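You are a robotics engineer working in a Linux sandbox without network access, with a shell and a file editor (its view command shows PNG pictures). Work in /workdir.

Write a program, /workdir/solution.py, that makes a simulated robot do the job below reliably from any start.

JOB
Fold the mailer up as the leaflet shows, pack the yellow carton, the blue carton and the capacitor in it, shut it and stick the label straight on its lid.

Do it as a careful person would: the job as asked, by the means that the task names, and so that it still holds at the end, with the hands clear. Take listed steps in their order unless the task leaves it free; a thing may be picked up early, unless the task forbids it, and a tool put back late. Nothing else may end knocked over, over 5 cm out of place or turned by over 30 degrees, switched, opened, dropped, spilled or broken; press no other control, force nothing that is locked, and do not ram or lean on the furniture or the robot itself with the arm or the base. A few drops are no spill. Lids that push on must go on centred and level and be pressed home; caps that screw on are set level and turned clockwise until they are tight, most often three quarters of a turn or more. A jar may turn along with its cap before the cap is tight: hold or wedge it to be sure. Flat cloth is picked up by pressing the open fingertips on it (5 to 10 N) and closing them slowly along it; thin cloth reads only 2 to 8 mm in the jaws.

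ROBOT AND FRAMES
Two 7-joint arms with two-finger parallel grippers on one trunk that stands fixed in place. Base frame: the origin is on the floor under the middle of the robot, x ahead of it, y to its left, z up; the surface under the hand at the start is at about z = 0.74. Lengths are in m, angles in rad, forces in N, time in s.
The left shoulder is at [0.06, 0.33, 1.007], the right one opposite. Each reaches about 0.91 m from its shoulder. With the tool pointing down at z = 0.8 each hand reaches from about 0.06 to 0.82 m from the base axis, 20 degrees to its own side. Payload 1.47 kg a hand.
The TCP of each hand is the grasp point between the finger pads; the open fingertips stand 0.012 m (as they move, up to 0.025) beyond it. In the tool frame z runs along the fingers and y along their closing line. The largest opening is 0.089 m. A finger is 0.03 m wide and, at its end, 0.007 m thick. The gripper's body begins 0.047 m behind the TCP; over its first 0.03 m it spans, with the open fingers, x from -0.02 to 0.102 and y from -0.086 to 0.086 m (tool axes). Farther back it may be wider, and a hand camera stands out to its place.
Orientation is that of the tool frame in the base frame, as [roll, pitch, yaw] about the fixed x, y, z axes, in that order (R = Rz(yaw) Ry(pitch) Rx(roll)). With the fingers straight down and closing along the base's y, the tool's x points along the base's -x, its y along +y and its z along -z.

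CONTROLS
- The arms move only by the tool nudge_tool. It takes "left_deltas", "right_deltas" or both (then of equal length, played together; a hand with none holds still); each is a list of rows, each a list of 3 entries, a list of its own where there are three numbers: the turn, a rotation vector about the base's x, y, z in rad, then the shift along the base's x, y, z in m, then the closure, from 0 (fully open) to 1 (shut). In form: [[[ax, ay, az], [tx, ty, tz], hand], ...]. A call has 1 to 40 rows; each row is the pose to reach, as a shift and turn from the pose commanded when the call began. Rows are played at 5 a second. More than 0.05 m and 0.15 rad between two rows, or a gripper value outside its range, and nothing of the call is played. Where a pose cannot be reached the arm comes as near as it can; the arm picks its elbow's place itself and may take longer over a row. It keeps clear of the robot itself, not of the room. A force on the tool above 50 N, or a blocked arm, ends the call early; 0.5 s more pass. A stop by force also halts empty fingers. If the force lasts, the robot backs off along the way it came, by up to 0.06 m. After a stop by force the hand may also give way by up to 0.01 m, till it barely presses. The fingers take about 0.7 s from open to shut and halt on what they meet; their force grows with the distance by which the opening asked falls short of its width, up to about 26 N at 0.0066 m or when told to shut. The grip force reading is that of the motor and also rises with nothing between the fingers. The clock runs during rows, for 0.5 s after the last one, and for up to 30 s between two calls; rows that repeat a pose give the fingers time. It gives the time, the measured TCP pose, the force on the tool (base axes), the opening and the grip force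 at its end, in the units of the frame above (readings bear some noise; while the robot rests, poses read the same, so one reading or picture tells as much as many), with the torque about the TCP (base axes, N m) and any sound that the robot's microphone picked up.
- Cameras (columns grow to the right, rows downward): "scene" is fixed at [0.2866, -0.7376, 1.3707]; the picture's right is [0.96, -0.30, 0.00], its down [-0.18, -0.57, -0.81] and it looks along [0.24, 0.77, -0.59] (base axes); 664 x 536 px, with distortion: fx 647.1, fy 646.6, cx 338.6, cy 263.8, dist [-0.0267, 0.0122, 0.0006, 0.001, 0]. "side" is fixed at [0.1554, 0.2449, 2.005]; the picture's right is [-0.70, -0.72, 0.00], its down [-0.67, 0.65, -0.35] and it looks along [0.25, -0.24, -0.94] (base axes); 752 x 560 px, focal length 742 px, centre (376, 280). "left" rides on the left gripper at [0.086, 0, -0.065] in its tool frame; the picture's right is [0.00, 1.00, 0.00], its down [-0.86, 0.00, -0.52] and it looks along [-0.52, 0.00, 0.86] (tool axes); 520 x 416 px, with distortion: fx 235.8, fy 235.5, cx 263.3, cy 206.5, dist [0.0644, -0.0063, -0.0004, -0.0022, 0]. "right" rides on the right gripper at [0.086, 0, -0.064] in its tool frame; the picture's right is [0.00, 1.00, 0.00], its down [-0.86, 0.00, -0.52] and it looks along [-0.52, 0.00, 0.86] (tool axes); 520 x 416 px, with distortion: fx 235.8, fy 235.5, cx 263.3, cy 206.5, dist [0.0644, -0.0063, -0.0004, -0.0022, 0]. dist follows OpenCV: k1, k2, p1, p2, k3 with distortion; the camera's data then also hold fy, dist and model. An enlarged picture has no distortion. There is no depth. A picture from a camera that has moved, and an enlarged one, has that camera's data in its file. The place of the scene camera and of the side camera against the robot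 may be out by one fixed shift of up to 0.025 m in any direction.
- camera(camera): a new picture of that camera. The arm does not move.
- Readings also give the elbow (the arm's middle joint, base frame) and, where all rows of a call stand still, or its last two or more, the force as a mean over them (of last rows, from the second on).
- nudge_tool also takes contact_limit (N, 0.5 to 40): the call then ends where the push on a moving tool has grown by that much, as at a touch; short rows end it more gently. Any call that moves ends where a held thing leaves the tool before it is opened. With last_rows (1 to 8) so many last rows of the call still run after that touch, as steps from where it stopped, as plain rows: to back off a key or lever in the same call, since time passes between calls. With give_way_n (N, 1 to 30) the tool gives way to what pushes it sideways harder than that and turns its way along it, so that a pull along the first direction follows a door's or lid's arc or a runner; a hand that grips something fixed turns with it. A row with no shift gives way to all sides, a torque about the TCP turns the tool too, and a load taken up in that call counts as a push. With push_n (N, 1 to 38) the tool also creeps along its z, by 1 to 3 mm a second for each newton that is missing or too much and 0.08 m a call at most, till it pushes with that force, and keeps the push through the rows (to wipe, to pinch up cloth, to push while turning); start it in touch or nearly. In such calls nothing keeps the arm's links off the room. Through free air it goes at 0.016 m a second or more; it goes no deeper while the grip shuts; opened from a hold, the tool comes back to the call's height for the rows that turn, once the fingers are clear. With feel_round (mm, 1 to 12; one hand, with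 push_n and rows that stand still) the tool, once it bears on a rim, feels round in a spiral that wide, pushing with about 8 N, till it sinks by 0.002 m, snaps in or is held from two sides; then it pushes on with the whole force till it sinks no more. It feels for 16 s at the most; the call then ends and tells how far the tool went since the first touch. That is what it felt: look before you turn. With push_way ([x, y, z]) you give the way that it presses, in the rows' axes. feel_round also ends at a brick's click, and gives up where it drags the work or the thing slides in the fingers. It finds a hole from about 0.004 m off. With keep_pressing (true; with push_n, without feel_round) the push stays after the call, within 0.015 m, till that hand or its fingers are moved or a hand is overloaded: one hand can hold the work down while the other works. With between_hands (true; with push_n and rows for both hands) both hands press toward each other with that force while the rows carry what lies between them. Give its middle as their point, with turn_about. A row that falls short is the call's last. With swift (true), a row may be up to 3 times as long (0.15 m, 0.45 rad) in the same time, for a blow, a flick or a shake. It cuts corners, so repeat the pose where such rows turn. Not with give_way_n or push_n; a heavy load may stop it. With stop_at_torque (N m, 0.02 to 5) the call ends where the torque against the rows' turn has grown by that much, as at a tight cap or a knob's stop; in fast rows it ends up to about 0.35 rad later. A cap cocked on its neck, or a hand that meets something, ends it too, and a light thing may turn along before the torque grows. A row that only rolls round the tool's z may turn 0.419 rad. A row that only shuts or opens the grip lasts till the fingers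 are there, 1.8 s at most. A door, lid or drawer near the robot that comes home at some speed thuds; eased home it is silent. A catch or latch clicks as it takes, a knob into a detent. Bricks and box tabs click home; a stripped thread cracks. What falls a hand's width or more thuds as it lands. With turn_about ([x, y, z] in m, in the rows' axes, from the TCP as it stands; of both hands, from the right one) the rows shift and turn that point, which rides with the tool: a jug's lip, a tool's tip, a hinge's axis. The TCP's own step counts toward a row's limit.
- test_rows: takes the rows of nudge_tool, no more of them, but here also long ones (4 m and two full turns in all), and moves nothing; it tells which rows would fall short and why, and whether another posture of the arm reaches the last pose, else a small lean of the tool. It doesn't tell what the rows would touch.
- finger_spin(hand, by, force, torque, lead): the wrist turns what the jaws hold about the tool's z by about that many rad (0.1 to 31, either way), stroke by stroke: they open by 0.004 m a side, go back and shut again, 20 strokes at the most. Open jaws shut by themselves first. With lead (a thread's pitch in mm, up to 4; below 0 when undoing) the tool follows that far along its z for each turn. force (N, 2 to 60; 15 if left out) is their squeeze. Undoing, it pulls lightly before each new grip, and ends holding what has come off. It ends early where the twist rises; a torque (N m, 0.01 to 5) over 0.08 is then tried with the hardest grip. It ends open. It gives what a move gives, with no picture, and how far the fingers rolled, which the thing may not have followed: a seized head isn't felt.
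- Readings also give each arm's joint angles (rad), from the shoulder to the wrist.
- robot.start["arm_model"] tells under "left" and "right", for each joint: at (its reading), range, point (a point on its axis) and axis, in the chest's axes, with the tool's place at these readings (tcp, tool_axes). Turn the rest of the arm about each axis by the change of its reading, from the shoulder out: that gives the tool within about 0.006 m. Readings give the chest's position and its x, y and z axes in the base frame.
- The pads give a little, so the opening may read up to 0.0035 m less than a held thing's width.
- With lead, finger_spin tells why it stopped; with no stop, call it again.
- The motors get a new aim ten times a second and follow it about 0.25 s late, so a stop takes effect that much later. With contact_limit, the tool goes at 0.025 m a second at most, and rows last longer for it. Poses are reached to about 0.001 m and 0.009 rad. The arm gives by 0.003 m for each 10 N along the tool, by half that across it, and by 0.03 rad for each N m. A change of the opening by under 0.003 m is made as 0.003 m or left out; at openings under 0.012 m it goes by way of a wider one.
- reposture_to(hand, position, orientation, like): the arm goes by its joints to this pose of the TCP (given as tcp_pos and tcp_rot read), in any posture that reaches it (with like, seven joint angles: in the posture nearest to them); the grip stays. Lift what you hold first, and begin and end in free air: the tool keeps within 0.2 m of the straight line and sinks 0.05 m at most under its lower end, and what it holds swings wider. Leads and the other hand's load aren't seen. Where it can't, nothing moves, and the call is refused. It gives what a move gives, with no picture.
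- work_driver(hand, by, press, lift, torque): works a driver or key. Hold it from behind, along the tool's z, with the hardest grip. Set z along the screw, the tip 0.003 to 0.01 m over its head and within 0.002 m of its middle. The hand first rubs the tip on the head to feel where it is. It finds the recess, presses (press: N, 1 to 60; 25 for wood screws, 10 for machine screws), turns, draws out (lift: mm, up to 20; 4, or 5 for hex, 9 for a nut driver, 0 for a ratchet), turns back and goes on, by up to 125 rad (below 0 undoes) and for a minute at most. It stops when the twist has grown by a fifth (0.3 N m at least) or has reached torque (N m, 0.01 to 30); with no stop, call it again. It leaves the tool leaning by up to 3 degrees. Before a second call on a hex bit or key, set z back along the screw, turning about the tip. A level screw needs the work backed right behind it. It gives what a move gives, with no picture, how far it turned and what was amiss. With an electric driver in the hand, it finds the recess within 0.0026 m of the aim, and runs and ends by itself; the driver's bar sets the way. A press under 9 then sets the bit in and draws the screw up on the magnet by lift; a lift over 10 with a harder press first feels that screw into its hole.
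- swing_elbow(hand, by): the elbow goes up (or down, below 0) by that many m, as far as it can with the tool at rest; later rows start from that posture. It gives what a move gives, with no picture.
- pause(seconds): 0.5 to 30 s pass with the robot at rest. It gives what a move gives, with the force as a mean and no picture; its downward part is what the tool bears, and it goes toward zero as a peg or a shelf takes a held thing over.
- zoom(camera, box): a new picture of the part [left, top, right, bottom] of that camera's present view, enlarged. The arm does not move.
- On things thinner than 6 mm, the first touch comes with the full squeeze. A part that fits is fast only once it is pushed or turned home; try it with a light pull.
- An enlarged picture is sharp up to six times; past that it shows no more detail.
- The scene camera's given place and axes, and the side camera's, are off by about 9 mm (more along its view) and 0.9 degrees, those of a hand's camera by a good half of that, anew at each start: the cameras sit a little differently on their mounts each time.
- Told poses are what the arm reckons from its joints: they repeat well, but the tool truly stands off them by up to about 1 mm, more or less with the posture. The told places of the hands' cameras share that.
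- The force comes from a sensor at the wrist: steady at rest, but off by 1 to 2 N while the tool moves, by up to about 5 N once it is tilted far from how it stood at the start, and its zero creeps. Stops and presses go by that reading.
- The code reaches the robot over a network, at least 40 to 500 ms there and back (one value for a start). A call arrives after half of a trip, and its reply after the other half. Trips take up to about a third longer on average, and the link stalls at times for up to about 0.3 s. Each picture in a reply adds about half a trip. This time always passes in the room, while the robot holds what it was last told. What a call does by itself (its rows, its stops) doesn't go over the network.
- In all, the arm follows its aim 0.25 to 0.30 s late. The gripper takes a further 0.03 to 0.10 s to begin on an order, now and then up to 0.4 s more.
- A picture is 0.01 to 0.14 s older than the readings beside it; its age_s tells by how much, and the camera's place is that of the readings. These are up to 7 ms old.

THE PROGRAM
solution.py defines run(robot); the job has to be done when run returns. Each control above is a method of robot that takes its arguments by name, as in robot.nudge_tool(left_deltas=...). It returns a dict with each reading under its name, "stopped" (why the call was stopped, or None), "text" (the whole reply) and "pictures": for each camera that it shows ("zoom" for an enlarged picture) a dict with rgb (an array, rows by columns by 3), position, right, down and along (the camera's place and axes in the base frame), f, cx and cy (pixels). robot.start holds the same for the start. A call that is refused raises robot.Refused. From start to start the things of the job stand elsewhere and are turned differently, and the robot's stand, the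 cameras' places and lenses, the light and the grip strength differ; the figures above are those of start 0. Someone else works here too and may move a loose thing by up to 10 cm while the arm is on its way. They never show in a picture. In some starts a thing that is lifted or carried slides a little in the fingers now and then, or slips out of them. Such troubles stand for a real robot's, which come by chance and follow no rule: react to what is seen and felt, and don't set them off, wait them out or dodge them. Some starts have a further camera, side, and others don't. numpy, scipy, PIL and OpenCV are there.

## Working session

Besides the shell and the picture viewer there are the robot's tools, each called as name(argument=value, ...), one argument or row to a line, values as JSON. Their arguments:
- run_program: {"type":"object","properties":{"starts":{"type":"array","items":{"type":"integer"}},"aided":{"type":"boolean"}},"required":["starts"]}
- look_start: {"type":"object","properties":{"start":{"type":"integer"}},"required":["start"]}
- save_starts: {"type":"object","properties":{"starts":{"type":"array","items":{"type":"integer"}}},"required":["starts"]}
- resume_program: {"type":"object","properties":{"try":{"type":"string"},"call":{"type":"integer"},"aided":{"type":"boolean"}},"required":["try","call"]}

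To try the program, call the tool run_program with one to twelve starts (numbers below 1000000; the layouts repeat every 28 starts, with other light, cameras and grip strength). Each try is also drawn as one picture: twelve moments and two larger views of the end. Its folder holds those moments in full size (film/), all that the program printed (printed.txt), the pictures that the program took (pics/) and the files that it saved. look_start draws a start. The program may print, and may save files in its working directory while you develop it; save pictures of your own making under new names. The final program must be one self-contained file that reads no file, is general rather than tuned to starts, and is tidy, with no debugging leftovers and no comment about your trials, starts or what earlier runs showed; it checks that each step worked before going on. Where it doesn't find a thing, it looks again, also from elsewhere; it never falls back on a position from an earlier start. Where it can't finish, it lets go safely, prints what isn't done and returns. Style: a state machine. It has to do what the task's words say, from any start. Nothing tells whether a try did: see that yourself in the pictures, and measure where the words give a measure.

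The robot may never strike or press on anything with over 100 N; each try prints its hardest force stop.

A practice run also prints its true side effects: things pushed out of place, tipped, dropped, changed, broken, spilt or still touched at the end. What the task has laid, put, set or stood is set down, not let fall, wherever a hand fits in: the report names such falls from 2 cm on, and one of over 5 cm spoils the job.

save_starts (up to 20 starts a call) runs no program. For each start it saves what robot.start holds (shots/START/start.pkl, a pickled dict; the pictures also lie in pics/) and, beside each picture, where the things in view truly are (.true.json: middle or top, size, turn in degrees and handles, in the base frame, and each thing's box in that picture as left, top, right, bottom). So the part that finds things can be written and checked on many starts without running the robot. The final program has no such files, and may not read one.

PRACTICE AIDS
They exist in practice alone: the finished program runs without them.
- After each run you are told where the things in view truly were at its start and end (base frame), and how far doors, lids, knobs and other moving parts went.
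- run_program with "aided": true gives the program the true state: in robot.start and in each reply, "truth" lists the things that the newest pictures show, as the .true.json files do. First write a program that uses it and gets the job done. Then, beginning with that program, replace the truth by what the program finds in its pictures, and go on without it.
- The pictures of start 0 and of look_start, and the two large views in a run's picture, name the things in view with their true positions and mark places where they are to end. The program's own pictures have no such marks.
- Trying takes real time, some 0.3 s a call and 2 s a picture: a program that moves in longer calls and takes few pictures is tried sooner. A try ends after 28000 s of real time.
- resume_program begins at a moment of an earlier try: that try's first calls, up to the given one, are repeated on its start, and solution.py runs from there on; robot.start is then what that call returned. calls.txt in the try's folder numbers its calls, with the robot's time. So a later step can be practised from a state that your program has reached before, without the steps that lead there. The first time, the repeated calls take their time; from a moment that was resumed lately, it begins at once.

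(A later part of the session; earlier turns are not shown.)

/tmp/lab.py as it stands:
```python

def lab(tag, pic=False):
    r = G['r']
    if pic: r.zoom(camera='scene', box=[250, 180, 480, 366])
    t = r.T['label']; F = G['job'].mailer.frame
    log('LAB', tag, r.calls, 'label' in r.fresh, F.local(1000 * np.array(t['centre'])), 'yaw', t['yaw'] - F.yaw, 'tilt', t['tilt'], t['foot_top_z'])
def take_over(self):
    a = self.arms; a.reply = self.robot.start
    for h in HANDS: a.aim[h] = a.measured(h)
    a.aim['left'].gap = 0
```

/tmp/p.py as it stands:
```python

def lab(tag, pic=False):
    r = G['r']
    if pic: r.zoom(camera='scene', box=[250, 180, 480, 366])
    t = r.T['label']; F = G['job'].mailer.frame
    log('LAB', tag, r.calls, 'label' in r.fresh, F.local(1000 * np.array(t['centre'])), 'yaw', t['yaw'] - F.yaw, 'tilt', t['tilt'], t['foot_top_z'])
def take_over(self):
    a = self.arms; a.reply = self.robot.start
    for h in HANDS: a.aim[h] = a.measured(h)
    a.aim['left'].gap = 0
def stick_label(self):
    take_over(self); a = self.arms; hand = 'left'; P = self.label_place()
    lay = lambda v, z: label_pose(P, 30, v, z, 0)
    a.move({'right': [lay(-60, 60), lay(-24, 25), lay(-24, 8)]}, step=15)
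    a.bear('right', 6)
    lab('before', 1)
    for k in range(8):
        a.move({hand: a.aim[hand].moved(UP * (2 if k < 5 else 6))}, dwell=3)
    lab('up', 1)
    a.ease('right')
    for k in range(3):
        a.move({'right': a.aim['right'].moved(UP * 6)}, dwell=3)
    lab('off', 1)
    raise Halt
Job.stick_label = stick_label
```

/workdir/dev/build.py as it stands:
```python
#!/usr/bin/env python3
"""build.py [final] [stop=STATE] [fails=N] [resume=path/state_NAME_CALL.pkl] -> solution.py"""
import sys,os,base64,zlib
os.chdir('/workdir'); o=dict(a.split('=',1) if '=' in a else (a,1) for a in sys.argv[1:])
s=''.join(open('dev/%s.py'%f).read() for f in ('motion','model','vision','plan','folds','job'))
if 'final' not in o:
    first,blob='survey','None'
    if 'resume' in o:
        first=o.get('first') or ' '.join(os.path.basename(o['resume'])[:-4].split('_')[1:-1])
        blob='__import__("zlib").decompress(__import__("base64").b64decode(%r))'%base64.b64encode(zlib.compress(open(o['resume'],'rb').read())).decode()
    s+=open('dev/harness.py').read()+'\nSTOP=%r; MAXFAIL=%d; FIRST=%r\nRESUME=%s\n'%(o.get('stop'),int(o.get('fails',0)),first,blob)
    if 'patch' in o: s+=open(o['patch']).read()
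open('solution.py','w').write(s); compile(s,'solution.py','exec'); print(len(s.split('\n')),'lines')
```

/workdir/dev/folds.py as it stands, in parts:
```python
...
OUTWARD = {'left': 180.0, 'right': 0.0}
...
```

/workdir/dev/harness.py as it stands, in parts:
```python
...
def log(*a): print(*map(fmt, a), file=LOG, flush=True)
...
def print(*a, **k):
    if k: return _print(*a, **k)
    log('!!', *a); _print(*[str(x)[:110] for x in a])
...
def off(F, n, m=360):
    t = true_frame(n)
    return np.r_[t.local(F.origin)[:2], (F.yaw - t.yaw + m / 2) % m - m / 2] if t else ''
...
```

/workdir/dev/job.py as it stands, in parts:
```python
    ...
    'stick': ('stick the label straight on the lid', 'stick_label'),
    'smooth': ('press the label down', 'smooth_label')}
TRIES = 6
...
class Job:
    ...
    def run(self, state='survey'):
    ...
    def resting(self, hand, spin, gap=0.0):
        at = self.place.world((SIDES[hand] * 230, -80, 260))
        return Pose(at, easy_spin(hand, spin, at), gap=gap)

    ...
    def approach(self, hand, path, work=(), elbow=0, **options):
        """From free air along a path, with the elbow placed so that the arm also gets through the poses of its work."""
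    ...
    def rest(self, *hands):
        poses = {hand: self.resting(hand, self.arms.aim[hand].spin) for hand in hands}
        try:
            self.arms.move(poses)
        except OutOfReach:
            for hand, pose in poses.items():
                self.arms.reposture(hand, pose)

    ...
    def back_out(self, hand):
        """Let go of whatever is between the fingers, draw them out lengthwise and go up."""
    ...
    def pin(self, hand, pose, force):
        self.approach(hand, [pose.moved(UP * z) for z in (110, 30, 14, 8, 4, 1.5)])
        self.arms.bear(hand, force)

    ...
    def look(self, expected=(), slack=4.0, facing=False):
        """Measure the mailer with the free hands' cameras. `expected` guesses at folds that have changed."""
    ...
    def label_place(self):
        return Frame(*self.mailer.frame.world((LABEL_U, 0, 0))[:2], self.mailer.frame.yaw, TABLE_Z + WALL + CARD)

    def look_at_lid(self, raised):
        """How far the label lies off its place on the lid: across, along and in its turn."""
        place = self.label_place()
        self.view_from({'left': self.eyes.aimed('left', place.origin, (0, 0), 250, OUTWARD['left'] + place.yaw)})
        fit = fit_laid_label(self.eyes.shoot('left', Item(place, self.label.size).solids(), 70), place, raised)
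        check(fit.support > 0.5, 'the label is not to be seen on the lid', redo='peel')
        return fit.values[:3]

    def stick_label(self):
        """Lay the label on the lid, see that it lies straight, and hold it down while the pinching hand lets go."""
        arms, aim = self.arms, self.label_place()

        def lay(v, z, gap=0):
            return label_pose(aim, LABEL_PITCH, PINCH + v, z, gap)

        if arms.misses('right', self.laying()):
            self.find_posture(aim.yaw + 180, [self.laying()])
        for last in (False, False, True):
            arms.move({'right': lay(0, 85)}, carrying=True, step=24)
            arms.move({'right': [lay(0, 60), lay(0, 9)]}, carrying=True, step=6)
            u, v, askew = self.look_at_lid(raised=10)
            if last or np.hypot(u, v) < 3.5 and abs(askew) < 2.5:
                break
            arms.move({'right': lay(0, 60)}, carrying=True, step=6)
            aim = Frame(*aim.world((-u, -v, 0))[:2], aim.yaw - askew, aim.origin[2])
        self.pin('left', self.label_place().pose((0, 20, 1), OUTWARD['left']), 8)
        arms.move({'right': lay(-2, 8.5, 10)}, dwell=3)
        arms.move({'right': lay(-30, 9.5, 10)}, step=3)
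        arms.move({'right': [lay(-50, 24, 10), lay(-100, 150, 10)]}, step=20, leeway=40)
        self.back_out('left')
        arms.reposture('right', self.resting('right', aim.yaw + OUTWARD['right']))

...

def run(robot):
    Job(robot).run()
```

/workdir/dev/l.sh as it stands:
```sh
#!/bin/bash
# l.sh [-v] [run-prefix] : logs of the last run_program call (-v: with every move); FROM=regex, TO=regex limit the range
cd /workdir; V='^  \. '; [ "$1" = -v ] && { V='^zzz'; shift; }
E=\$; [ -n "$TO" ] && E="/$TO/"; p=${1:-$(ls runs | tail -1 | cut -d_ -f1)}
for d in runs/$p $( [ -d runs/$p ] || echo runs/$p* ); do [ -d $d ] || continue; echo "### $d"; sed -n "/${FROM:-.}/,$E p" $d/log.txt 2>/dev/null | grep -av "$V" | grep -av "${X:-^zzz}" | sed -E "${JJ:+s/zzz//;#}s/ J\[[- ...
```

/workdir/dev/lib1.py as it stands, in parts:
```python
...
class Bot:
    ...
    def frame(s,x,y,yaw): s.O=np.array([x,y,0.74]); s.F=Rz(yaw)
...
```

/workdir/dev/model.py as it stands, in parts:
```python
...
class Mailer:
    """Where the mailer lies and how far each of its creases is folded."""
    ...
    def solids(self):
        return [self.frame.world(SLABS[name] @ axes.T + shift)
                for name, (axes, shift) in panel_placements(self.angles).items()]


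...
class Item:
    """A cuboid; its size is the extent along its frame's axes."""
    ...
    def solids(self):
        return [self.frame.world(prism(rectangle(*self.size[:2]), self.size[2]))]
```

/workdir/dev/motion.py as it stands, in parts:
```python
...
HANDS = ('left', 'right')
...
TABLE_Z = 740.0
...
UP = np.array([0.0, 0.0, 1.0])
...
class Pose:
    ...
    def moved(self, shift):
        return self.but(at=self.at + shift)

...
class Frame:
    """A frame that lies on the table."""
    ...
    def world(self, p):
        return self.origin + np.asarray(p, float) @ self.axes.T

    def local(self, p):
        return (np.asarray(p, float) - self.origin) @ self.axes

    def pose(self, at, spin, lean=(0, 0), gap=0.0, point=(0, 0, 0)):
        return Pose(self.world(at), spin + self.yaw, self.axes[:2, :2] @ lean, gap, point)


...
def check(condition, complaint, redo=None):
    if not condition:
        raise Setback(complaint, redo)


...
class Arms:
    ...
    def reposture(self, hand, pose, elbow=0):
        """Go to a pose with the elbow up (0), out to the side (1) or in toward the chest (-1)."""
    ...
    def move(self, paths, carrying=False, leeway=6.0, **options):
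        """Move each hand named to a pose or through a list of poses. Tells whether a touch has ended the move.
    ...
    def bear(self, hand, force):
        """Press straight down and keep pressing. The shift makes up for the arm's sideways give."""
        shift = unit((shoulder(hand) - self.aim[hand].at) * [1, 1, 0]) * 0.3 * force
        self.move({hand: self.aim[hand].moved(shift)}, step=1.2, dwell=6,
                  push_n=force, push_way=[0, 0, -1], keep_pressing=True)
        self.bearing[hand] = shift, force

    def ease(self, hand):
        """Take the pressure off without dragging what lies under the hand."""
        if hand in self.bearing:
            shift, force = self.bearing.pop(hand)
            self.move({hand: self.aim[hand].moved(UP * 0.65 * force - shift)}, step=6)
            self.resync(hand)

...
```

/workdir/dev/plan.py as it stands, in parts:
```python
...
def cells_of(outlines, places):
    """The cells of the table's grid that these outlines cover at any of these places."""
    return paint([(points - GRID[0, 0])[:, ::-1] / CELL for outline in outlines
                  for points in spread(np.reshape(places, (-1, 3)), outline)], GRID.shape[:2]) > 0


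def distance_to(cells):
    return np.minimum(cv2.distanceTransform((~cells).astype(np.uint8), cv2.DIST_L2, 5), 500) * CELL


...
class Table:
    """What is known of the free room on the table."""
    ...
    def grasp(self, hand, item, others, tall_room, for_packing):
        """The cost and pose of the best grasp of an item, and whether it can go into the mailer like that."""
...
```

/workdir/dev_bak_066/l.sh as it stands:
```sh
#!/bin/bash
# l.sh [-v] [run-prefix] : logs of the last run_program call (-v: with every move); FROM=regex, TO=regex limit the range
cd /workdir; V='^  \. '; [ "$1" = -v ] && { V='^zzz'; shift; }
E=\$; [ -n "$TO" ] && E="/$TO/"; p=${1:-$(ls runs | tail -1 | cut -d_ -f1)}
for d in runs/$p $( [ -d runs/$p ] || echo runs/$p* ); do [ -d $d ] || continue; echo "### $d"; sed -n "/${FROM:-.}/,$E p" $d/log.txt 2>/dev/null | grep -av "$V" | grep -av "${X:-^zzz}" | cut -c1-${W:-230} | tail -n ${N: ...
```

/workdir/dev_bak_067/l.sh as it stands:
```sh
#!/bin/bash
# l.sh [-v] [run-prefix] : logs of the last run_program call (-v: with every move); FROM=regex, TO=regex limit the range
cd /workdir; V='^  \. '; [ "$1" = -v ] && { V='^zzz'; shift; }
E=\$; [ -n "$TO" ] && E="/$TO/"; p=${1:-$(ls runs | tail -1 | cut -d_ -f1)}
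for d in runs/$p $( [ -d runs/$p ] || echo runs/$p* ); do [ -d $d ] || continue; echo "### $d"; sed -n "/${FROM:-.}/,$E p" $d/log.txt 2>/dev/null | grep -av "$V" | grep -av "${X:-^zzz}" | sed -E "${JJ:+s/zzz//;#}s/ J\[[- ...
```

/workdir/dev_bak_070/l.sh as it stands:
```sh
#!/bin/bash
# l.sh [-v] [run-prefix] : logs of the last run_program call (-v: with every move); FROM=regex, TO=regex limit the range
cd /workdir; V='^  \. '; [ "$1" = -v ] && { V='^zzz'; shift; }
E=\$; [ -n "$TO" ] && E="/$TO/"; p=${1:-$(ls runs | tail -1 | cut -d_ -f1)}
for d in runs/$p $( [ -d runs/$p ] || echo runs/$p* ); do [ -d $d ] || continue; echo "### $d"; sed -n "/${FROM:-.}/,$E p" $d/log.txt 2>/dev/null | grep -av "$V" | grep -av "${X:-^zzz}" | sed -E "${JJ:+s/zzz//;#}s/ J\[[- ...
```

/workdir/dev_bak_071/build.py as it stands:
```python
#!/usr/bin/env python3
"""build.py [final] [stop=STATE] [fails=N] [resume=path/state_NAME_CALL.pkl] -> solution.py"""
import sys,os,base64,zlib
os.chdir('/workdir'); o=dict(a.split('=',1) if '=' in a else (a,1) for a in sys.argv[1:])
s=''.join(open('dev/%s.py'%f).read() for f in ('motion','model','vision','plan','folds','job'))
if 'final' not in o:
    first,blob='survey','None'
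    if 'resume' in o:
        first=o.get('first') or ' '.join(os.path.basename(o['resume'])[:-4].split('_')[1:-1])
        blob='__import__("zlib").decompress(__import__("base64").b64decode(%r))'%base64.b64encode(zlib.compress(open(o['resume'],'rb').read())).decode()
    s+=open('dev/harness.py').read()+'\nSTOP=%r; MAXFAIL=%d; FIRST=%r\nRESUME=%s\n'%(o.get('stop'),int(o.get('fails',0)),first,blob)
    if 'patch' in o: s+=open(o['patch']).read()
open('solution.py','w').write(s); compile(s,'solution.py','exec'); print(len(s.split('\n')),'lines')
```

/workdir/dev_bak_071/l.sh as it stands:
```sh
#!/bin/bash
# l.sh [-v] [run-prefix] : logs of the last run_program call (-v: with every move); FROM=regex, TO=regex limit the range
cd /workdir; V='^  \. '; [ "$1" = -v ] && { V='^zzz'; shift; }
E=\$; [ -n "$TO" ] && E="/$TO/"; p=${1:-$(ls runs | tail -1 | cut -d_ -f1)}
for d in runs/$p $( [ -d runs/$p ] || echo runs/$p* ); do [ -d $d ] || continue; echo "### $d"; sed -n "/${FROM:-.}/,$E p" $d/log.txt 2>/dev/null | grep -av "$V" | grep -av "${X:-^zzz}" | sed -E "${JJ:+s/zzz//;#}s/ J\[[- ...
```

```bash
cd /workdir
python3 - <<'E'
import re
s=open('dev/job.py').read()
old=s[s.index("        self.pin('left', self.label_place().pose((0, 20, 1)"):s.index("def run(robot)")]
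new='''        self.pin('left', self.label_place().pose((0, 20, 1), OUTWARD['left']), 7)
        arms.move({'right': lay(-2, 8.5, 10)}, dwell=3)
        arms.move({'right': lay(-30, 9.5, 10)}, step=3)
        arms.move({'right': [lay(-34, 24, 10), lay(-34, 24), lay(0, 24), lay(0, 12), lay(0, 7)]}, step=12)
        arms.bear('right', 6)
        self.back_out('left')
        arms.ease('right')
        arms.move({'right': [lay(0, 24), lay(-100, 150)]}, step=20, leeway=40)
        arms.reposture('right', self.resting('right', aim.yaw + OUTWARD['right']))

    def smooth_label(self):
        """Dab the label down from end to end."""
        u, v, askew = self.look_at_lid(raised=0)
        place = self.label_place()
        label = Frame(*place.world((u, v, 0))[:2], place.yaw + askew, place.origin[2])
        dabs = [label.pose((a, b, z), OUTWARD['left']) for b in (27, 13, 0, -13, -27) for a in (-10, 10) for z in (7, 0, -6, -6, -6, 7)]
        self.approach('left', [dabs[0].moved(UP * 100)], dabs[:1])
        self.arms.move({'left': dabs})
        self.back_out('left')

    def inspect(self):
        check(self.look({'lid': 90})['lid'] > 80, 'the lid has come open')
        u, v, askew = self.look_at_lid(raised=0)
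        self.rest(*HANDS)
        check(np.hypot(u, v) < 12 and abs(askew) < 6, f'the label sticks {np.hypot(u, v):.0f} mm and {abs(askew):.0f} degrees off its place')


'''
s=s.replace(old,new)
s=s.replace('''        """Lay the label on the lid, see that it lies straight, and hold it down while the pinching hand lets go."""''',
'''        """Lay the label on the lid and see that it lies straight. It clings to fingers, so each hand holds it down as the other leaves."""''')
s=s.replace("""    'smooth': ('press the label down', 'smooth_label')}""","""    'smooth': ('press the label down', 'smooth_label'),
    'inspect': ('see the lid shut and the label straight on it', 'inspect')}""")
open('dev/job.py','w').write(s)
E
cat /tmp/lab.py > /tmp/p.py; cat >> /tmp/p.py <<'E'
_in = Job.inspect
def inspect(self):
    _in(self); a = self.arms; P = self.label_place()
    self.approach('left', [P.pose((0, 0, z), OUTWARD['left']) for z in (100, 20, 6, 1)])
    lab('before', 1)
    a.move({'left': [P.pose((0, 0, 1), OUTWARD['left'])] * 6 + [P.pose((15, 0, 1), OUTWARD['left'])]}, step=2, push_n=4, push_way=[0, 0, -1])
    lab('slid', 1); log('mailer', -off(self.mailer.frame, 'mailer'))
    self.back_out('left')
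Job.inspect = inspect
E
python3 dev/build.py resume=runs/073_start55/state_stick_480.pkl patch=/tmp/p.py
```

```text
2125 lines
```

resume_program(
  try="runs/073_start55",
  call=480,
  aided=true,
)

```text
start 55: the program ran to its end; ended at 1145 s after 42 calls; force stops 0; side effects: none; picture: runs/077_start55/film.png
truly, at the start (base frame, m): mailer middle [0.539, 0.081, 0.741], turned 104.0 degrees; yellow carton middle [0.75, 0.25, 0.749], turned -29.0 degrees; mailer inside top [0.535, 0.08, 0.743], turned 104.0 degrees; blue carton middle [0.763, 0.14, 0.748], turned 176.0 degrees; capacitor middle [0.469, 0.35, 0.749], turned -154.0 degrees; label middle [0.463, -0.336, 0.816], turned -89.0 degrees; mailer left lid wing middle [0.407, -0.051, 0.741], turned to 0.0 degrees (shut 90.0, open 0.0); mailer right back ear middle [0.436, 0.164, 0.741], turned to 0.0 degrees (shut 90.0, open 0.0); mailer right lid wing middle [0.36, 0.135, 0.741], turned to 0.0 degrees (shut 90.0, open 0.0); mailer right wall top middle [0.503, 0.225, 0.741], turned to -0.0 degrees (shut 90.0, open 0.0); mailer right inner wall middle [0.495, 0.256, 0.741], turned to -0.0 degrees (shut 90.0, open 0.0); mailer right outer wall middle [0.511, 0.193, 0.741], turned to -0.0 degrees (shut 90.0, open 0.0); mailer left back ear middle [0.488, -0.04, 0.741], turned to 0.0 degrees (shut 90.0, open 0.0); mailer tuck flap middle [0.31, 0.023, 0.741], turned to -0.0 degrees (shut 90.0, open 0.0); mailer lid middle [0.384, 0.042, 0.741], turned to -0.0 degrees (shut 90.0, open 0.0); mailer back wall middle [0.461, 0.061, 0.741], turned to -0.0 degrees (shut 90.0, open 0.0)
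truly, at the end (base frame, m): mailer middle [0.534, 0.099, 0.741], turned -84.0 degrees; label middle [0.533, 0.079, 0.8], turned -85.0 degrees; mailer right wall top middle [0.542, 0.017, 0.8], turned to 92.7 degrees (shut 90.0, open 0.0); mailer left wall top middle [0.526, 0.181, 0.801], turned to 88.2 degrees (shut 90.0, open 0.0); mailer left front ear middle [0.497, 0.178, 0.77], turned to 89.4 degrees (shut 90.0, open 0.0); mailer right outer wall middle [0.543, 0.013, 0.771], turned to 89.5 degrees (shut 90.0, open 0.0); mailer right lid wing middle [0.542, 0.026, 0.777], turned to 94.0 degrees (shut 90.0, open 0.0); mailer left outer wall middle [0.526, 0.185, 0.771], turned to 89.5 degrees (shut 90.0, open 0.0); mailer right inner wall middle [0.542, 0.02, 0.772], turned to 86.6 degrees (shut 90.0, open 0.0); mailer left lid wing middle [0.529, 0.171, 0.777], turned to 94.8 degrees (shut 90.0, open 0.0); mailer left inner wall middle [0.527, 0.178, 0.772], turned to 91.1 degrees (shut 90.0, open 0.0); label feeder middle [0.512, -0.335, 0.777], turned -89.0 degrees; mailer lid middle [0.535, 0.099, 0.798], turned to 91.5 degrees (shut 90.0, open 0.0); mailer front wall middle [0.483, 0.094, 0.771], turned to 89.3 degrees (shut 90.0, open 0.0); mailer tuck flap middle [0.486, 0.094, 0.77], turned to 88.1 degrees (shut 90.0, open 0.0); mailer back wall middle [0.585, 0.104, 0.771], turned to 91.2 degrees (shut 90.0, open 0.0)
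truly, parts that move: mailer left lid wing turns from 90 (shut) to 0 (open) degrees: 0 at the start, 0 to 94.9 on the way, 94.8 at the end; mailer right back ear turns from 90 (shut) to 0 (open) degrees: 0 at the start, 0 to 0 on the way, 0 at the end; mailer right lid wing turns from 90 (shut) to 0 (open) degrees: 0 at the start, 0 to 94.1 on the way, 94 at the end; mailer right wall top turns from 90 (shut) to 0 (open) degrees: -0 at the start, -0 to 92.8 on the way, 92.7 at the end; mailer right inner wall turns from 90 (shut) to 0 (open) degrees: -0 at the start, -0 to 86.6 on the way, 86.6 at the end; mailer right outer wall turns from 90 (shut) to 0 (open) degrees: -0 at the start, -0 to 89.5 on the way, 89.5 at the end; mailer left back ear turns from 90 (shut) to 0 (open) degrees: 0 at the start, 0 to 0 on the way, 0 at the end; mailer tuck flap turns from 90 (shut) to 0 (open) degrees: -0 at the start, -0 to 88.3 on the way, 88.1 at the end
The mailer is folded, packed, shut and labelled.
```

```bash
cd /workdir; N=70 W=200 X='rest\|rise\|back_out' dev/l.sh -v
```

```text
### runs/077_start55
== stick call 480 t1055 real0 J [55,-36,-41,131,-23,79,123] [17,-43,-38,171,-78,9,-39]
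  . 482 t1060 stick_label r [20.5,-21.9,147.9] [-0.2,-0.3,0.5] g0.3 | lid=91 Rtop=93 F=89 Rin=86 Ltop=88 Lw=95 B=91 Lout=90 LAB [19.4,-5.1,137] yaw-0 tilt 46 
  . 483 t1064 stick_label r [21.1,-22.4,71.6] [-0.1,0.1,0.5] g0.3 | LAB [19.6,-2.1,66] yaw-0 tilt 15 
  . 484 t1066 view_from l [71.4,-0.7,197.6] [0.8,0.4,0.5] g0.0 | 
  laid 485 sup 1.00 [-1.4,-1.7,-0.2,16.1] true [-0.4,-2.1,-0]
  . 487 t1072 pin l [19.8,20.1,64] [0,1.4,0.5] g0.0 | tuck=88 Rw=94 Rfe=89 Rout=90 
  . 488 t1075 bear l [19.2,19,61.1] [-1.2,-1.2,7.1] g0.0 | 
  . 489 t1076 stick_label l [19.2,19.1,61.1] [-1.1,-0.8,6.7] g0.0 r [20.8,-22.5,75.2] [-0.2,0,0.6] g9.9 | LAB [19.5,-3.1,63] yaw-0 tilt 15 
  . 490 t1079 stick_label l [19.3,19.2,61.1] [-0.9,-0.4,6.5] g0.0 r [21,-50.6,76.2] [-0.3,0.2,0.2] g9.9 | LAB [19.5,-3.1,60] yaw-0 tilt 3 
  . 491 t1081 stick_label l [19.3,19.3,61.1] [-0.8,-0.4,6.5] g0.0 r [20.5,-22.5,69.7] [-0.1,0,0.7] g0.0 | LAB [19.5,-3.1,60] yaw-0 tilt 3 
  . 492 t1083 bear l [19.3,19.3,61.1] [-0.8,-0.1,6.2] g0.0 r [21.1,-22.9,66.9] [-0.3,-0.5,6.2] g0.0 | 
  . 493 t1084 ease l [19.9,20.4,61.9] [0.2,1.2,0.6] g0.0 r [21.1,-22.9,66.9] [-0.2,-0.8,6.5] g0.0 | 
  . 497 t1091 ease r [20.5,-22.3,67] [-0.1,-0.9,1.6] g0.0 | 
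  . 498 t1093 stick_label r [20.3,-121.9,212.6] [-0.1,-0.2,0.7] g0.0 | LAB [19.5,-3.1,60] yaw-0 tilt 3 
  . repo 499 r 0 [63,1,6,135,-92,57,42] [23,-3,2,111,-0,72,109] 2.6s
== smooth call 499 t1096 real65 J [59,-38,-43,130,-25,80,122] [23,-3,2,111,-0,72,109]
  . 500 t1099 view_from l [71.5,-0.9,198.6] [0.7,0.4,0.5] g0.0 | 
  laid 501 sup 1.00 [-1.4,-3,-0.3,30.8] true [-0.5,-3.1,-0]
  . 503 t1104 smooth_label l [9.1,23.7,169.2] [0.3,1.1,0.4] g0.0 | LAB [19.5,-3.1,60] yaw-0 tilt 3 
  . 505 t1117 smooth_label l [28,-30.2,68.8] [0.3,0.9,0.4] g0.0 | LAB [20.8,-0.2,60] yaw-0 tilt 3 
== inspect call 508 t1122 real88 J [67,-43,-48,130,-31,83,127] [23,-3,1,111,-0,72,109]
  . 509 t1125 view_from l [-98.2,-40.4,258.6] [-0.3,0.6,0.7] g0.0 r [104.3,-24,259.3] [-0.6,-0.1,0.5] g0.0 | 
  look 511 lr sup 0.63 err [1.9,2.7,0.7] lid=91/92 moved [1.6,2.3,0.6]
  . 512 t1129 view_from l [71.1,-1.6,197.6] [1,0.6,0.3] g0.0 r [236.4,-75.3,260.6] [-0.3,-0.3,0.5] g0.0 | Lin=91 Lfe=89 
  laid 513 sup 1.00 [-1.8,-2.5,-0.8,31.3] true [-0.9,-2.7,-0.7]
  . 516 t1136 inspect l [20,-0.1,62.7] [0.2,1,0.7] g0.0 | 
LAB before 517 True [19.1,-2.7,60] yaw -0.66 tilt 3 [0.798, 0.802]
  . 518 t1140 inspect l [34.9,-0.8,60.1] [-1.1,0.8,3.9] g0.0 | M [4.4,0.7,0.3] 
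LAB slid 519 True [24.2,-2.2,60] yaw -0.66 tilt 3 [0.798, 0.802]
mailer [4.4,0.7,0.3]
!! The mailer is folded, packed, shut and labelled.
== end call 522 t1145 real108
19:22:57
```

```bash
cd /workdir; for s in 28 51 52 41 50; do echo "## $s"; grep -a 'Ltop\|^== \(left lock\|right lock\|yellow\|right wing\|left wing\|tuck\|shut\|peel\)' runs/073_start$s/log.txt | sed -E 's/ J ?\[.*\] \[.*//; s/ J\[[-0-9,]*\]//g' | awk '/^==/{printf "%s %s | ", $2,$3; next} {match($0,/Ltop=[0-9]+/); printf "%s:%s:%s ", $2,$4, substr($0,RSTART+5,RLENGTH-5)}'; echo; done; grep -a -B2 -A2 'force on\|50 N\|above 50' runs/073_start47/log.txt | sed -E 's/ J\[[-0-9,]*\]//g' | cut -c1-260 | head
```

```text
## 28
163:raise_side:6 172:rest:1 left lock | 183:roll_side: 184:roll_side: 185:roll_side: 187:roll_side: 191:bear: 202:sup:97 right lock | yellow call | right wing | left wing | tuck call | shut call | peel call | 
## 51
206:raise_side:6 left lock | 213:roll_side: 214:roll_side: 215:roll_side: 216:roll_side: 217:roll_side: 218:roll_side: 219:roll_side: 222:bear: 233:sup:100 right lock | yellow call | right wing | left wing | tuck call | shut call | peel call | 
## 52
165:raise_side:5 left lock | 172:roll_side: 173:roll_side: 174:roll_side: 175:roll_side: 177:roll_side: 178:roll_side: 181:bear: 192:sup:97 right lock | yellow call | right wing | left wing | tuck call | shut call | peel call | 
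## 41
150:raise_side:6 left lock | 157:roll_side: 158:roll_side: 159:roll_side: 160:roll_side: 162:roll_side: 163:roll_side: 166:bear: 177:sup:100 right lock | yellow call | right wing | left wing | tuck call | shut call | 356:shut_lid: peel call | 
## 50
160:raise_side:6 left lock | 167:roll_side: 168:roll_side: 169:roll_side: 170:roll_side: 172:roll_side: 173:roll_side: 174:roll_side: 177:bear: 188:sup:102 right lock | yellow call | right wing | left wing | tuck call | shut call | peel call | 
  . 26 t52 rise l [-331.5,188.9,239.6] [-0.3,0,-0.3] g42.0 | 
  . 27 t58 drag l [-181.7,19.9,5.2] [-0.2,0.1,-0.1] g0.0 r [181.2,-19.5,5.9] [-0,-0.4,-0.4] g0.0 | 
  * 28 t61 drag l [-188,19.2,4.2] [0.1,0.2,0.2] g0.0 r [173.3,-14.5,3.8] [0.4,-0.8,2.1] g0.0 | M [-6.9,3.6,0.9] stopped in row 10 (right hand): the force on the tool passed its limit at 50 N (the readings are from after the stop)
  . 29 t63 drag l [-191,18.2,38] [-0.2,0,-0.2] g0.0 r [174.9,-16.2,37.8] [-0.1,-0.2,-0.3] g0.0 | M [-6.9,3.6,0.9] 
  . 30 t65 drag l [-189.4,18.1,152.9] [-0.2,-0.2,0] g0.0 r [174,-15.2,153.7] [0.3,-0.2,0] g0.0 | M [-6.9,3.6,0.9] 
```

```bash
cd /workdir; grep -a '^  \* ' runs/073*/log.txt | grep -av start48 | sed -E 's/ J\[[-0-9,]*\]//g; s/runs.073_start//; s/.log.txt//' | awk '{k=$1" "$5; c[k]++; if(c[k]==1) print}' | sed -E 's/\[[-0-9.,]*\] g[0-9.]* //g' | cut -c1-200; grep -a 'reach ' runs/073*/log.txt | grep -a '  reach' | awk '{print $4}' | sort | uniq -c
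```

```text
41:  * 199 t525 roll_side l [-43.3,-51.6,33.7] r [68.2,0.2,30.9] | Rtop=99 Rin=36 Rbe=90 M [0.6,1.5,0.2] stopped in row 7 (right hand): the held thing left the tool
41:  * 272 t696 put_down l [-2,-2.5,13.4] | stopped in row 14 (left hand): the force on the tool changed by as much as was asked; the commanded pose now lies on the row's line, as far along as t
45:  * 22 t33 put_down l [-230.4,-101.5,34.4] | stopped in row 5 (left hand): the held thing left the tool
47:  * 28 t61 drag l [-188,19.2,4.2] r [173.3,-14.5,3.8] | M [-6.9,3.6,0.9] stopped in row 10 (right hand): the force on the tool passed its limit at 50 N (the readings are from after the stop)
47:  * 411 t1053 view_from l [62.5,-1.6,200.2] r [222.7,-45.4,259.4] | left hand : row 16 (row 16: the arm would meet the other arm; short by 0.008 m and 0.0 rad)
50:  * 170 t448 roll_side l [-68.6,-0.3,29.5] r [42.3,-51.9,32] | Ltop=95 Lin=42 Lbe=95 stopped in row 7 (left hand): the held thing left the tool
51:  * 102 t188 lift_by_friction l [-29.6,-111.6,-4.6] r [18.3,84.9,3.2] | stopped in row 3 (left hand): the held thing left the tool
51:  * 258 t566 roll_side l [-44.8,-53.9,34.5] r [73.9,-0.1,16.1] | Rin=56 stopped in row 4 (right hand): the held thing left the tool
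54:  * 80 t154 lift_by_friction l [-29.6,-112.2,-4.6] r [18.2,85.4,3] | stopped in row 3 (left hand): the held thing left the tool
55:  * 298 t654 roll_side l [-42.7,-51,34] r [73.5,-1.1,18.8] | Rin=53 M [2.3,2.2,-0.1] stopped in row 3 (right hand): the held thing left the tool
     50 fetch
      9 find_posture
     10 lift_by_friction
     11 raise_lid
     12 raise_side
```

```bash
cd /workdir; for s in 28 51 52 41 50; do grep -a 'Ltop' runs/073_start$s/log.txt | tail -3 | sed -E 's/ J\[[-0-9,]*\]//g' | cut -c1-250; done; JJ=1 FROM='== align' TO='== crease' X='rest\|repo\|view_from\|fetch\|put_down' W=250 dev/l.sh -v 073_start47
```

```text
  . 187 t428 roll_side l [-80.6,0.2,11.4] [1.6,-2,7.5] g9.1 r [45.4,-48.8,33.5] [-0.2,-0.9,10.9] g2.9 | Lin=110 Ltop=70 M [2.4,3.8,0.6] 
  . 191 t434 bear l [-79.9,-0.5,63.6] [0.2,2.5,13.6] g0.0 r [45.4,-48.9,33.1] [0.4,0.4,11.2] g2.9 | Ltop=84 Lin=96 M [2.4,3.8,0.6]  heard: click
  look 202 lr sup 0.99 err [-0.9,-0.3,-0.4] Lout=90/90 Ltop=97/84 Lin=88/95 moved [0.7,2.3,0.2]
  . 219 t492 roll_side l [-82.8,-0,8.8] [0.2,-0.5,0.6] g25.2 r [45.3,-48.7,33.7] [-0,0.5,11.2] g2.8 | Lin=106 Ltop=73 M [0.6,3.6,-0.1] 
  . 222 t498 bear l [-79.9,-0.2,63.2] [-0.1,1.2,13.6] g0.0 r [45.5,-48.5,33.4] [1.8,-0.2,12.4] g2.8 | Ltop=87 Lin=92 M [0.6,3.6,0.9]  heard: click
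  look 233 lr sup 0.99 err [-0.2,-0.6,-0.6] Lout=90/90 Ltop=100/87 Lin=87/92 moved [-0.7,2.9,0.4]
  . 178 t409 roll_side l [-82.8,-0.7,8.7] [0.5,0.3,-0.2] g25.3 r [42.6,-51.7,30.7] [0.4,1.2,11.6] g2.9 | Lin=106 Ltop=73 M [0.7,2,0.2] 
  . 181 t414 bear l [-80.1,-0.9,63.2] [1.4,2.8,13.9] g0.0 r [42.6,-51.7,30.6] [0.2,1.8,11.2] g2.9 | Ltop=84 Lin=95  heard: click
  look 192 lr sup 1.00 err [-0.8,0.6,0] Lout=89/90 Ltop=97/85 Lin=88/95 moved [-0.1,1.6,0.2]
  . 166 t450 bear l [-80.3,-0.7,62.6] [0.3,0.7,13.4] g0.0 r [44.1,-49.1,27.4] [-0.1,-0.4,11.3] g2.7 | Ltop=95 Lin=84 M [-0.5,3.1,0.6]  heard: click
  look 177 lr sup 0.98 err [0.6,-0.9,-0.2] Lout=90/90 Ltop=100/95 Lin=87/84 moved [0.2,1.2,0.4]
  . 356 t910 shut_lid l [-36.9,-30.3,78.3] [3.3,-1.2,0.4] g30.9 r [62.7,-54.6,57.4] [0.9,-1.5,10.7] g0.0 | tuck=114 lid=67 Ltop=93 M [-1.5,0.4,0.4] 
  . 174 t456 roll_side l [-82.7,0.1,8.3] [0.4,-0.4,0.3] g24.4 r [42.4,-52,31.8] [1.7,0.4,11.4] g2.8 | Lin=102 Ltop=77 
  . 177 t462 bear l [-81,-0.2,63] [0.4,1.3,13.7] g0.0 r [42.3,-52,31.7] [1.3,0.9,11] g2.8 | Ltop=93 Lin=86  heard: click
  look 188 lr sup 0.97 err [0.7,-0.3,-0.5] Lout=89/90 Ltop=102/93 Lin=85/86 moved [-0.6,-0.1,0.2]
### runs/073_start47
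== align call 15 t27 real31 J [-31,-35,37,132,21,78,87] [-28,-35,37,154,14,39,58] place [476,80,-81] edge 384.00
  item 18 yell sup 1.00 err [0.7,0.1,-0]
  . 26 t52 rise l [-331.5,188.9,239.6] [-0.3,0,-0.3] g42.0 J[-12,34,13,64,-8,93,-4] | 
  . 27 t58 drag l [-181.7,19.9,5.2] [-0.2,0.1,-0.1] g0.0 J[-28,34,45,117,-26,58,111] r [181.2,-19.5,5.9] [-0,-0.4,-0.4] g0.0 J[-17,35,45,115,-29,59,109] | 
  * 28 t61 drag l [-188,19.2,4.2] [0.1,0.2,0.2] g0.0 J[-28,33,45,117,-26,58,110] r [173.3,-14.5,3.8] [0.4,-0.8,2.1] g0.0 J[-15,36,45,114,-29,59,110] | M [-6.9,3.6,0.9] stopped in row 10 (right hand): the force on the tool passed its limit at 50 N (th
  . 29 t63 drag l [-191,18.2,38] [-0.2,0,-0.2] g0.0 J[-30,29,47,117,-22,62,108] r [174.9,-16.2,37.8] [-0.1,-0.2,-0.3] g0.0 J[-17,31,47,114,-25,62,107] | M [-6.9,3.6,0.9] 
  . 30 t65 drag l [-189.4,18.1,152.9] [-0.2,-0.2,0] g0.0 J[-36,16,54,111,-11,77,101] r [174,-15.2,153.7] [0.3,-0.2,0] g0.0 J[-23,19,54,108,-15,75,100] | M [-6.9,3.6,0.9] 
  look 33 lr sup 0.98 err [-0.7,-0.1,-0] moved [0.6,2.4,-0.1]
  . 34 t74 drag l [-181.3,20,6.4] [-0.1,-0.1,-0.1] g0.0 J[-32,35,48,117,-28,60,112] r [182.1,-19.4,6.2] [0.1,-0.2,-0.2] g0.0 J[-18,36,47,114,-30,59,110] | 
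  . 35 t78 drag l [-212.9,12.4,3.5] [2.9,0.9,8.1] g0.0 J[-34,33,47,119,-27,60,109] r [150.8,-4.4,2.4] [2.5,-1.2,7] g0.4 J[-13,39,45,111,-32,57,113] | M [-23,3.4,3] 
  . 36 t80 drag l [-215.7,9.4,31.1] [-0.1,-0.1,0] g0.0 J[-36,29,49,119,-24,63,106] r [149.8,-5.1,30.9] [0,0,-0.3] g0.0 J[-14,35,47,111,-28,60,111] | M [-24,3.6,3] 
  . 37 t81 drag l [-215.5,9.2,153.2] [-0.2,-0.1,-0.3] g0.0 J[-44,15,58,113,-12,78,98] r [149.3,-5.3,153.7] [0.4,-0.4,-0.3] g0.0 J[-20,24,56,104,-19,75,105] | M [-24,3.6,3] 
  look 40 lr sup 0.98 err [-0.4,-0.2,-0.6] moved [8.7,-0.6,-1.6]
== crease call 40 t84 real101 J [-40,-41,40,140,47,66,77] [-33,-15,56,123,34,53,87]
19:23:37
```

```bash
cd /workdir; cat dev/offline.py; cat dev/model.py | sed -n 1,111p
```

```text
import sys,pickle,time
sys.path.insert(0,'/workdir')
import os; os.chdir('/tmp')
exec(''.join(open('/workdir/dev/%s.py'%f).read() for f in ('motion','model','vision','plan','folds','job')))
def views_of(raws):
    out=[]
    for shot,jpg,hand,poses,err in raws:
        shot=dict(shot); shot['rgb']=cv2.imdecode(jpg,1)
        out.append(View(shot,hand,{h:Pose(**p) for h,p in poses.items()},err))
    return out
if __name__=='__main__':
    D=pickle.load(open('/workdir/runs/057_start0/d0233_mailer.pkl','rb'))
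    V=views_of(D['views']); t=time.time()
    m,fit=fit_mailer(V,Mailer(Frame(*D['frame']),D['angles']),30.,D['creases'])
    print(frame_values(m.frame),D['T']['mailer']['centre'],D['T']['mailer']['yaw'],fit.support,m.angles['lid'],time.time()-t)
    S=pickle.load(open('/workdir/runs/057_start0/state_capacitor_215.pkl','rb'))
    tb=Table.__new__(Table); vars(tb).update(S['table']); M=Mailer(Frame(*S['mailer'][0]),S['mailer'][1])
    tall=distance_to(cells_of([s[:, :2] for s in M.solids() if s[:, 2].max() > TABLE_Z + 40], (0, 0, 0)))
    it=Item(Frame(*S['items']['capacitor'][0]),S['items']['capacitor'][1])
    c,p,ok=tb.grasp('left',it,[],tall,True); print(c,M.frame.local(p.at),p.spin-M.frame.yaw,p.lean,ok)
    t=time.time(); W=tb.carry_way('left',p,M.frame.pose((-175,-15,30),-90),tall); print(time.time()-t)
    for w in W: print(M.frame.local(w.at).round(),round(w.spin-M.frame.yaw),lookup(tall,spread(np.r_[w.at[:2],w.spin],hand_outline(10,30))).min().round())


# ---------------------------------------------------------------- the mailer
# Its frame: u along the base's long side, v from the front wall to the lid, z up.
CARD = 3.0
HALF_U, HALF_V, WALL = 85.8, 51.6, 59.0
EAR_U, WING_U, LID, TUCK = 82.4, 74.7, 99.8, 52.6


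def both_halves(half):
    return half + [(-u, v) for u, v in reversed(half)]


def make_panels():
    """name: (parent, a point of the crease, the way the panel lies from it, its flat outline)"""
    ear = [(82.4, 54.6), (125.6, 54.7), (129.9, 58.9), (129.9, 92.7), (105.3, 107.0), (82.4, 108.5)]
    wing = [(74.7, 112.8), (82.0, 113.9), (92.8, 118.3), (106.6, 129.8), (117.6, 144.2), (124.8, 155.7),
            (125.0, 186.0), (74.7, 204.0)]
    tuck = [(70.1, 210.2), (70.1, 242.6), (67.6, 250.6), (64.1, 256.2), (57.0, 261.0), (49.9, 262.8)]
    panels = {
        'base': (None, (0, 0), (0, 1), both_halves([(85.8, -51.6), (85.8, 51.6)])),
        'front': ('base', (0, -51.6), (0, -1), both_halves([(83.0, -110.6), (83.0, -51.6)])),
        'back': ('base', (0, 51.6), (0, 1), both_halves([(83.0, 51.6), (83.0, 110.4)])),
        'lid': ('back', (0, 110.4), (0, 1), both_halves([(75.3, 110.4), (75.3, 210.2)])),
        'tuck': ('lid', (0, 210.2), (0, 1), both_halves(tuck))}
    for side, s in SIDES.items():
        for name, parent, u, outline in (
                ('front ear', 'front', EAR_U, [(a, -b) for a, b in ear]),
                ('back ear', 'back', EAR_U, ear),
                ('wing', 'lid', WING_U, wing),
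                ('outer', 'base', HALF_U, [(85.8, -53.1), (144.9, -53.1), (144.9, 53.1), (85.8, 53.1)]),
                ('top', side + ' outer', 144.9, [(144.9, -49.1), (151.4, -48.8), (151.4, 48.8), (144.9, 49.1)]),
                ('inner', side + ' top', 151.4, [(151.4, -48.8), (208.9, -46.0), (208.9, 46.0), (151.4, 48.8)])):
            panels[f'{side} {name}'] = (parent, (s * u, 0), (s, 0), [(s * a, b) for a, b in outline])
    return panels


def prism(outline, height):
    return np.array([(u, v, z) for z in (0.0, height) for u, v in outline])


def rectangle(length, width, u=0.0, v=0.0):
    return [(u + a * length / 2, v + b * width / 2) for a, b in ((1, 1), (-1, 1), (-1, -1), (1, -1))]


PANELS = make_panels()
SLABS = {name: prism(panel[3], CARD) for name, panel in PANELS.items()}


def panel_placements(angles):
    """For each panel, the turn and shift that take its points from the flat blank to these folds."""
    placed = {'base': (np.eye(3), np.zeros(3))}
    for name, (parent, crease, way, _) in PANELS.items():
        if parent:
            crease = np.array([*crease, CARD / 2])
            fold = turn(angles.get(name, 0.0) * np.array([way[1], -way[0], 0.0]))
            axes, shift = placed[parent]
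            placed[name] = axes @ fold, shift + axes @ (crease - fold @ crease)
    return placed


class Mailer:
    """Where the mailer lies and how far each of its creases is folded."""

    def __init__(self, frame, angles=()):
        self.frame = frame
        self.angles = {name: 0.0 for name in PANELS if name != 'base'}
        self.angles.update(angles)

    def folded(self, changes):
        return Mailer(self.frame, {**self.angles, **changes})

    def place(self, panel, flat):
        """A point of the flat blank, in the mailer's frame as it is folded now."""
        axes, shift = panel_placements(self.angles)[panel]
        return np.asarray(flat, float) @ axes.T + shift

    def inward(self, panel):
        """The way a panel moves when it is folded further."""
        return panel_placements(self.angles)[panel][0][:, 2]

    def springy(self):
        """The creases that may sag or creep: of what has left the table and is not held by a rolled side."""
        if self.angles['left outer'] > 80:
            return ['lid', 'tuck', 'left wing', 'right wing']
        raised = []
        for name, (parent, *_) in PANELS.items():
            if parent in raised or name in ('front', 'back') and self.angles[name] > 8:
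                raised.append(name)
        return raised

    def solids(self):
        return [self.frame.world(SLABS[name] @ axes.T + shift)
                for name, (axes, shift) in panel_placements(self.angles).items()]


# ---------------------------------------------------------------- the other things
ITEMS = {'yellow carton': (58.0, 36.0, 18.0), 'blue carton': (40.0, 40.0, 17.0), 'capacitor': (47.0, 30.0, 19.0)}
LABEL, LABEL_HEIGHT = rectangle(50.0, 68.0), 75.5
FEEDER = rectangle(120.0, 118.0, 0.0, 48.0)
PACK_LEAN = 10.0


class Item:
    """A cuboid; its size is the extent along its frame's axes."""

    def __init__(self, frame, size):
        self.frame, self.size = frame, size

    def solids(self):
        return [self.frame.world(prism(rectangle(*self.size[:2]), self.size[2]))]
```

```bash
cd /workdir; cat > /tmp/g.py <<'E'
import sys; sys.path.insert(0,'/workdir/dev')
from offline import *
def load(f):
    S=pickle.load(open('/workdir/'+f,'rb'))
    tb=Table.__new__(Table); vars(tb).update(S['table']); M=Mailer(Frame(*S['mailer'][0]),S['mailer'][1])
    tall=distance_to(cells_of([s[:, :2] for s in M.solids() if s[:, 2].max() > TABLE_Z + 40], (0, 0, 0)))
    return S,tb,M,tall
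if __name__=='__main__':
    S,tb,M,tall=load('runs/073_start48/state_capacitor_400.pkl')
    it=Item(Frame(*S['items']['capacitor'][0]),S['items']['capacitor'][1]); print(M.frame.local(it.frame.origin), it.frame.yaw-M.frame.yaw, M.angles)
    for h in HANDS:
        c,p,ok=tb.grasp(h,it,[],tall,True); print(h,c,M.frame.local(p.at),p.spin-M.frame.yaw,p.lean,ok)
    # map of which hand wins, for spots round the mailer
    for v in range(200,-160,-40):
        row=''
        for u in range(-320,321,40):
            if abs(u)<115 and -80<v<150: row+='   .  '; continue
            w=''
            for yaw in (0,45,90,135):
                it=Item(Frame(*M.frame.world((u,v,0))[:2],M.frame.yaw+yaw),it.size)
                g={h:tb.grasp(h,it,[],tall,True) for h in HANDS}; h=min(g,key=lambda h:g[h][0])
                w+=('!' if g[h][0]>130 else h[0].upper() if g[h][2] else h[0])
            row+=' '+w+' '
        print('%4d'%v,row)
E
python3 /tmp/g.py
```

```text
[-186.81223731   -1.98679462    0.        ] 93.39709810982886 {'front': 89, 'back': 89, 'lid': np.float64(1.3374701487344804), 'tuck': np.float64(-1.0162002816799303), 'left front ear': 90, 'left back ear': 90, 'left wing': np.float64(1.083278929280985), 'left outer': 90, 'left top': 92, 'left inner': 88, 'right front ear': 90, 'right back ear': 90, 'right wing': np.float64(0.6809944731636921), 'right outer': 90, 'right top': 92, 'right inner': 88}
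left 28.408553528224054 [-186.81223731   -1.98679462    7.60472267] -86.60290189017117 [-9.99767663  0.21555045] True
right 27.128713414684967 [-186.81223731   -1.98679462   10.13030215] 273.3970981098289 [-19.99535326   0.4311009 ] True
 200  LLLL  LLLL  LLLL  LLLL  LLLL  LLLL  LLLL  LLLL  LLLL  LRLL  RRRL  RRRR  RRRR  RRRR  RRRR  RRRR  RRRR 
 160  LLLL  LLLL  LLLL  LLLL  LLLL  LLLL  LLLL  LLLL  LLLL  LLLL  RRRL  RRRL  RRRR  RRRR  RRRR  RRRR  RRRR 
 120  LLLL  LLLL  LLLL  LLLL  LLLL  lLLL    .     .     .     .     .   rRRR  RRRR  RRRR  RRRR  RRRR  RRRR 
  80  LLLL  LLLL  LLLL  LLLL  LlLL  llLL    .     .     .     .     .   rRRr  RRRr  RRRL  RRRR  RRRr  rRRR 
  40  LLLL  LLLL  LLLL  LLlL  LLll  llll    .     .     .     .     .   lLlR  LllL  LRRL  RRRR  RRRR  RRRR 
   0  LLLL  LLLL  LLLL  LLLL  LLll  LLLL    .     .     .     .     .   lRRl  LllL  LRRL  RRRL  RRRR  RRRR 
 -40  LLLL  LLLL  LLLL  LLLL  LRlL  LRll    .     .     .     .     .   LllL  LRlL  LRRL  RRRL  RRRR  RRRR 
 -80  LLLL  LLLL  LLLL  LLLL  LLLL  LRLr  lrlr  lLlL  lLLL  lRLL  rlRl  LlRL  LRRL  LRRL  RRRR  RRRR  RRRR 
-120  LLLL  LLLL  LLLL  LLLL  LLLL  LRLL  lRLL  lRLL  lRLL  lRLL  rRRL  LRRL  RRRL  RRRL  RRRR  RRRR  RRRR 
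```

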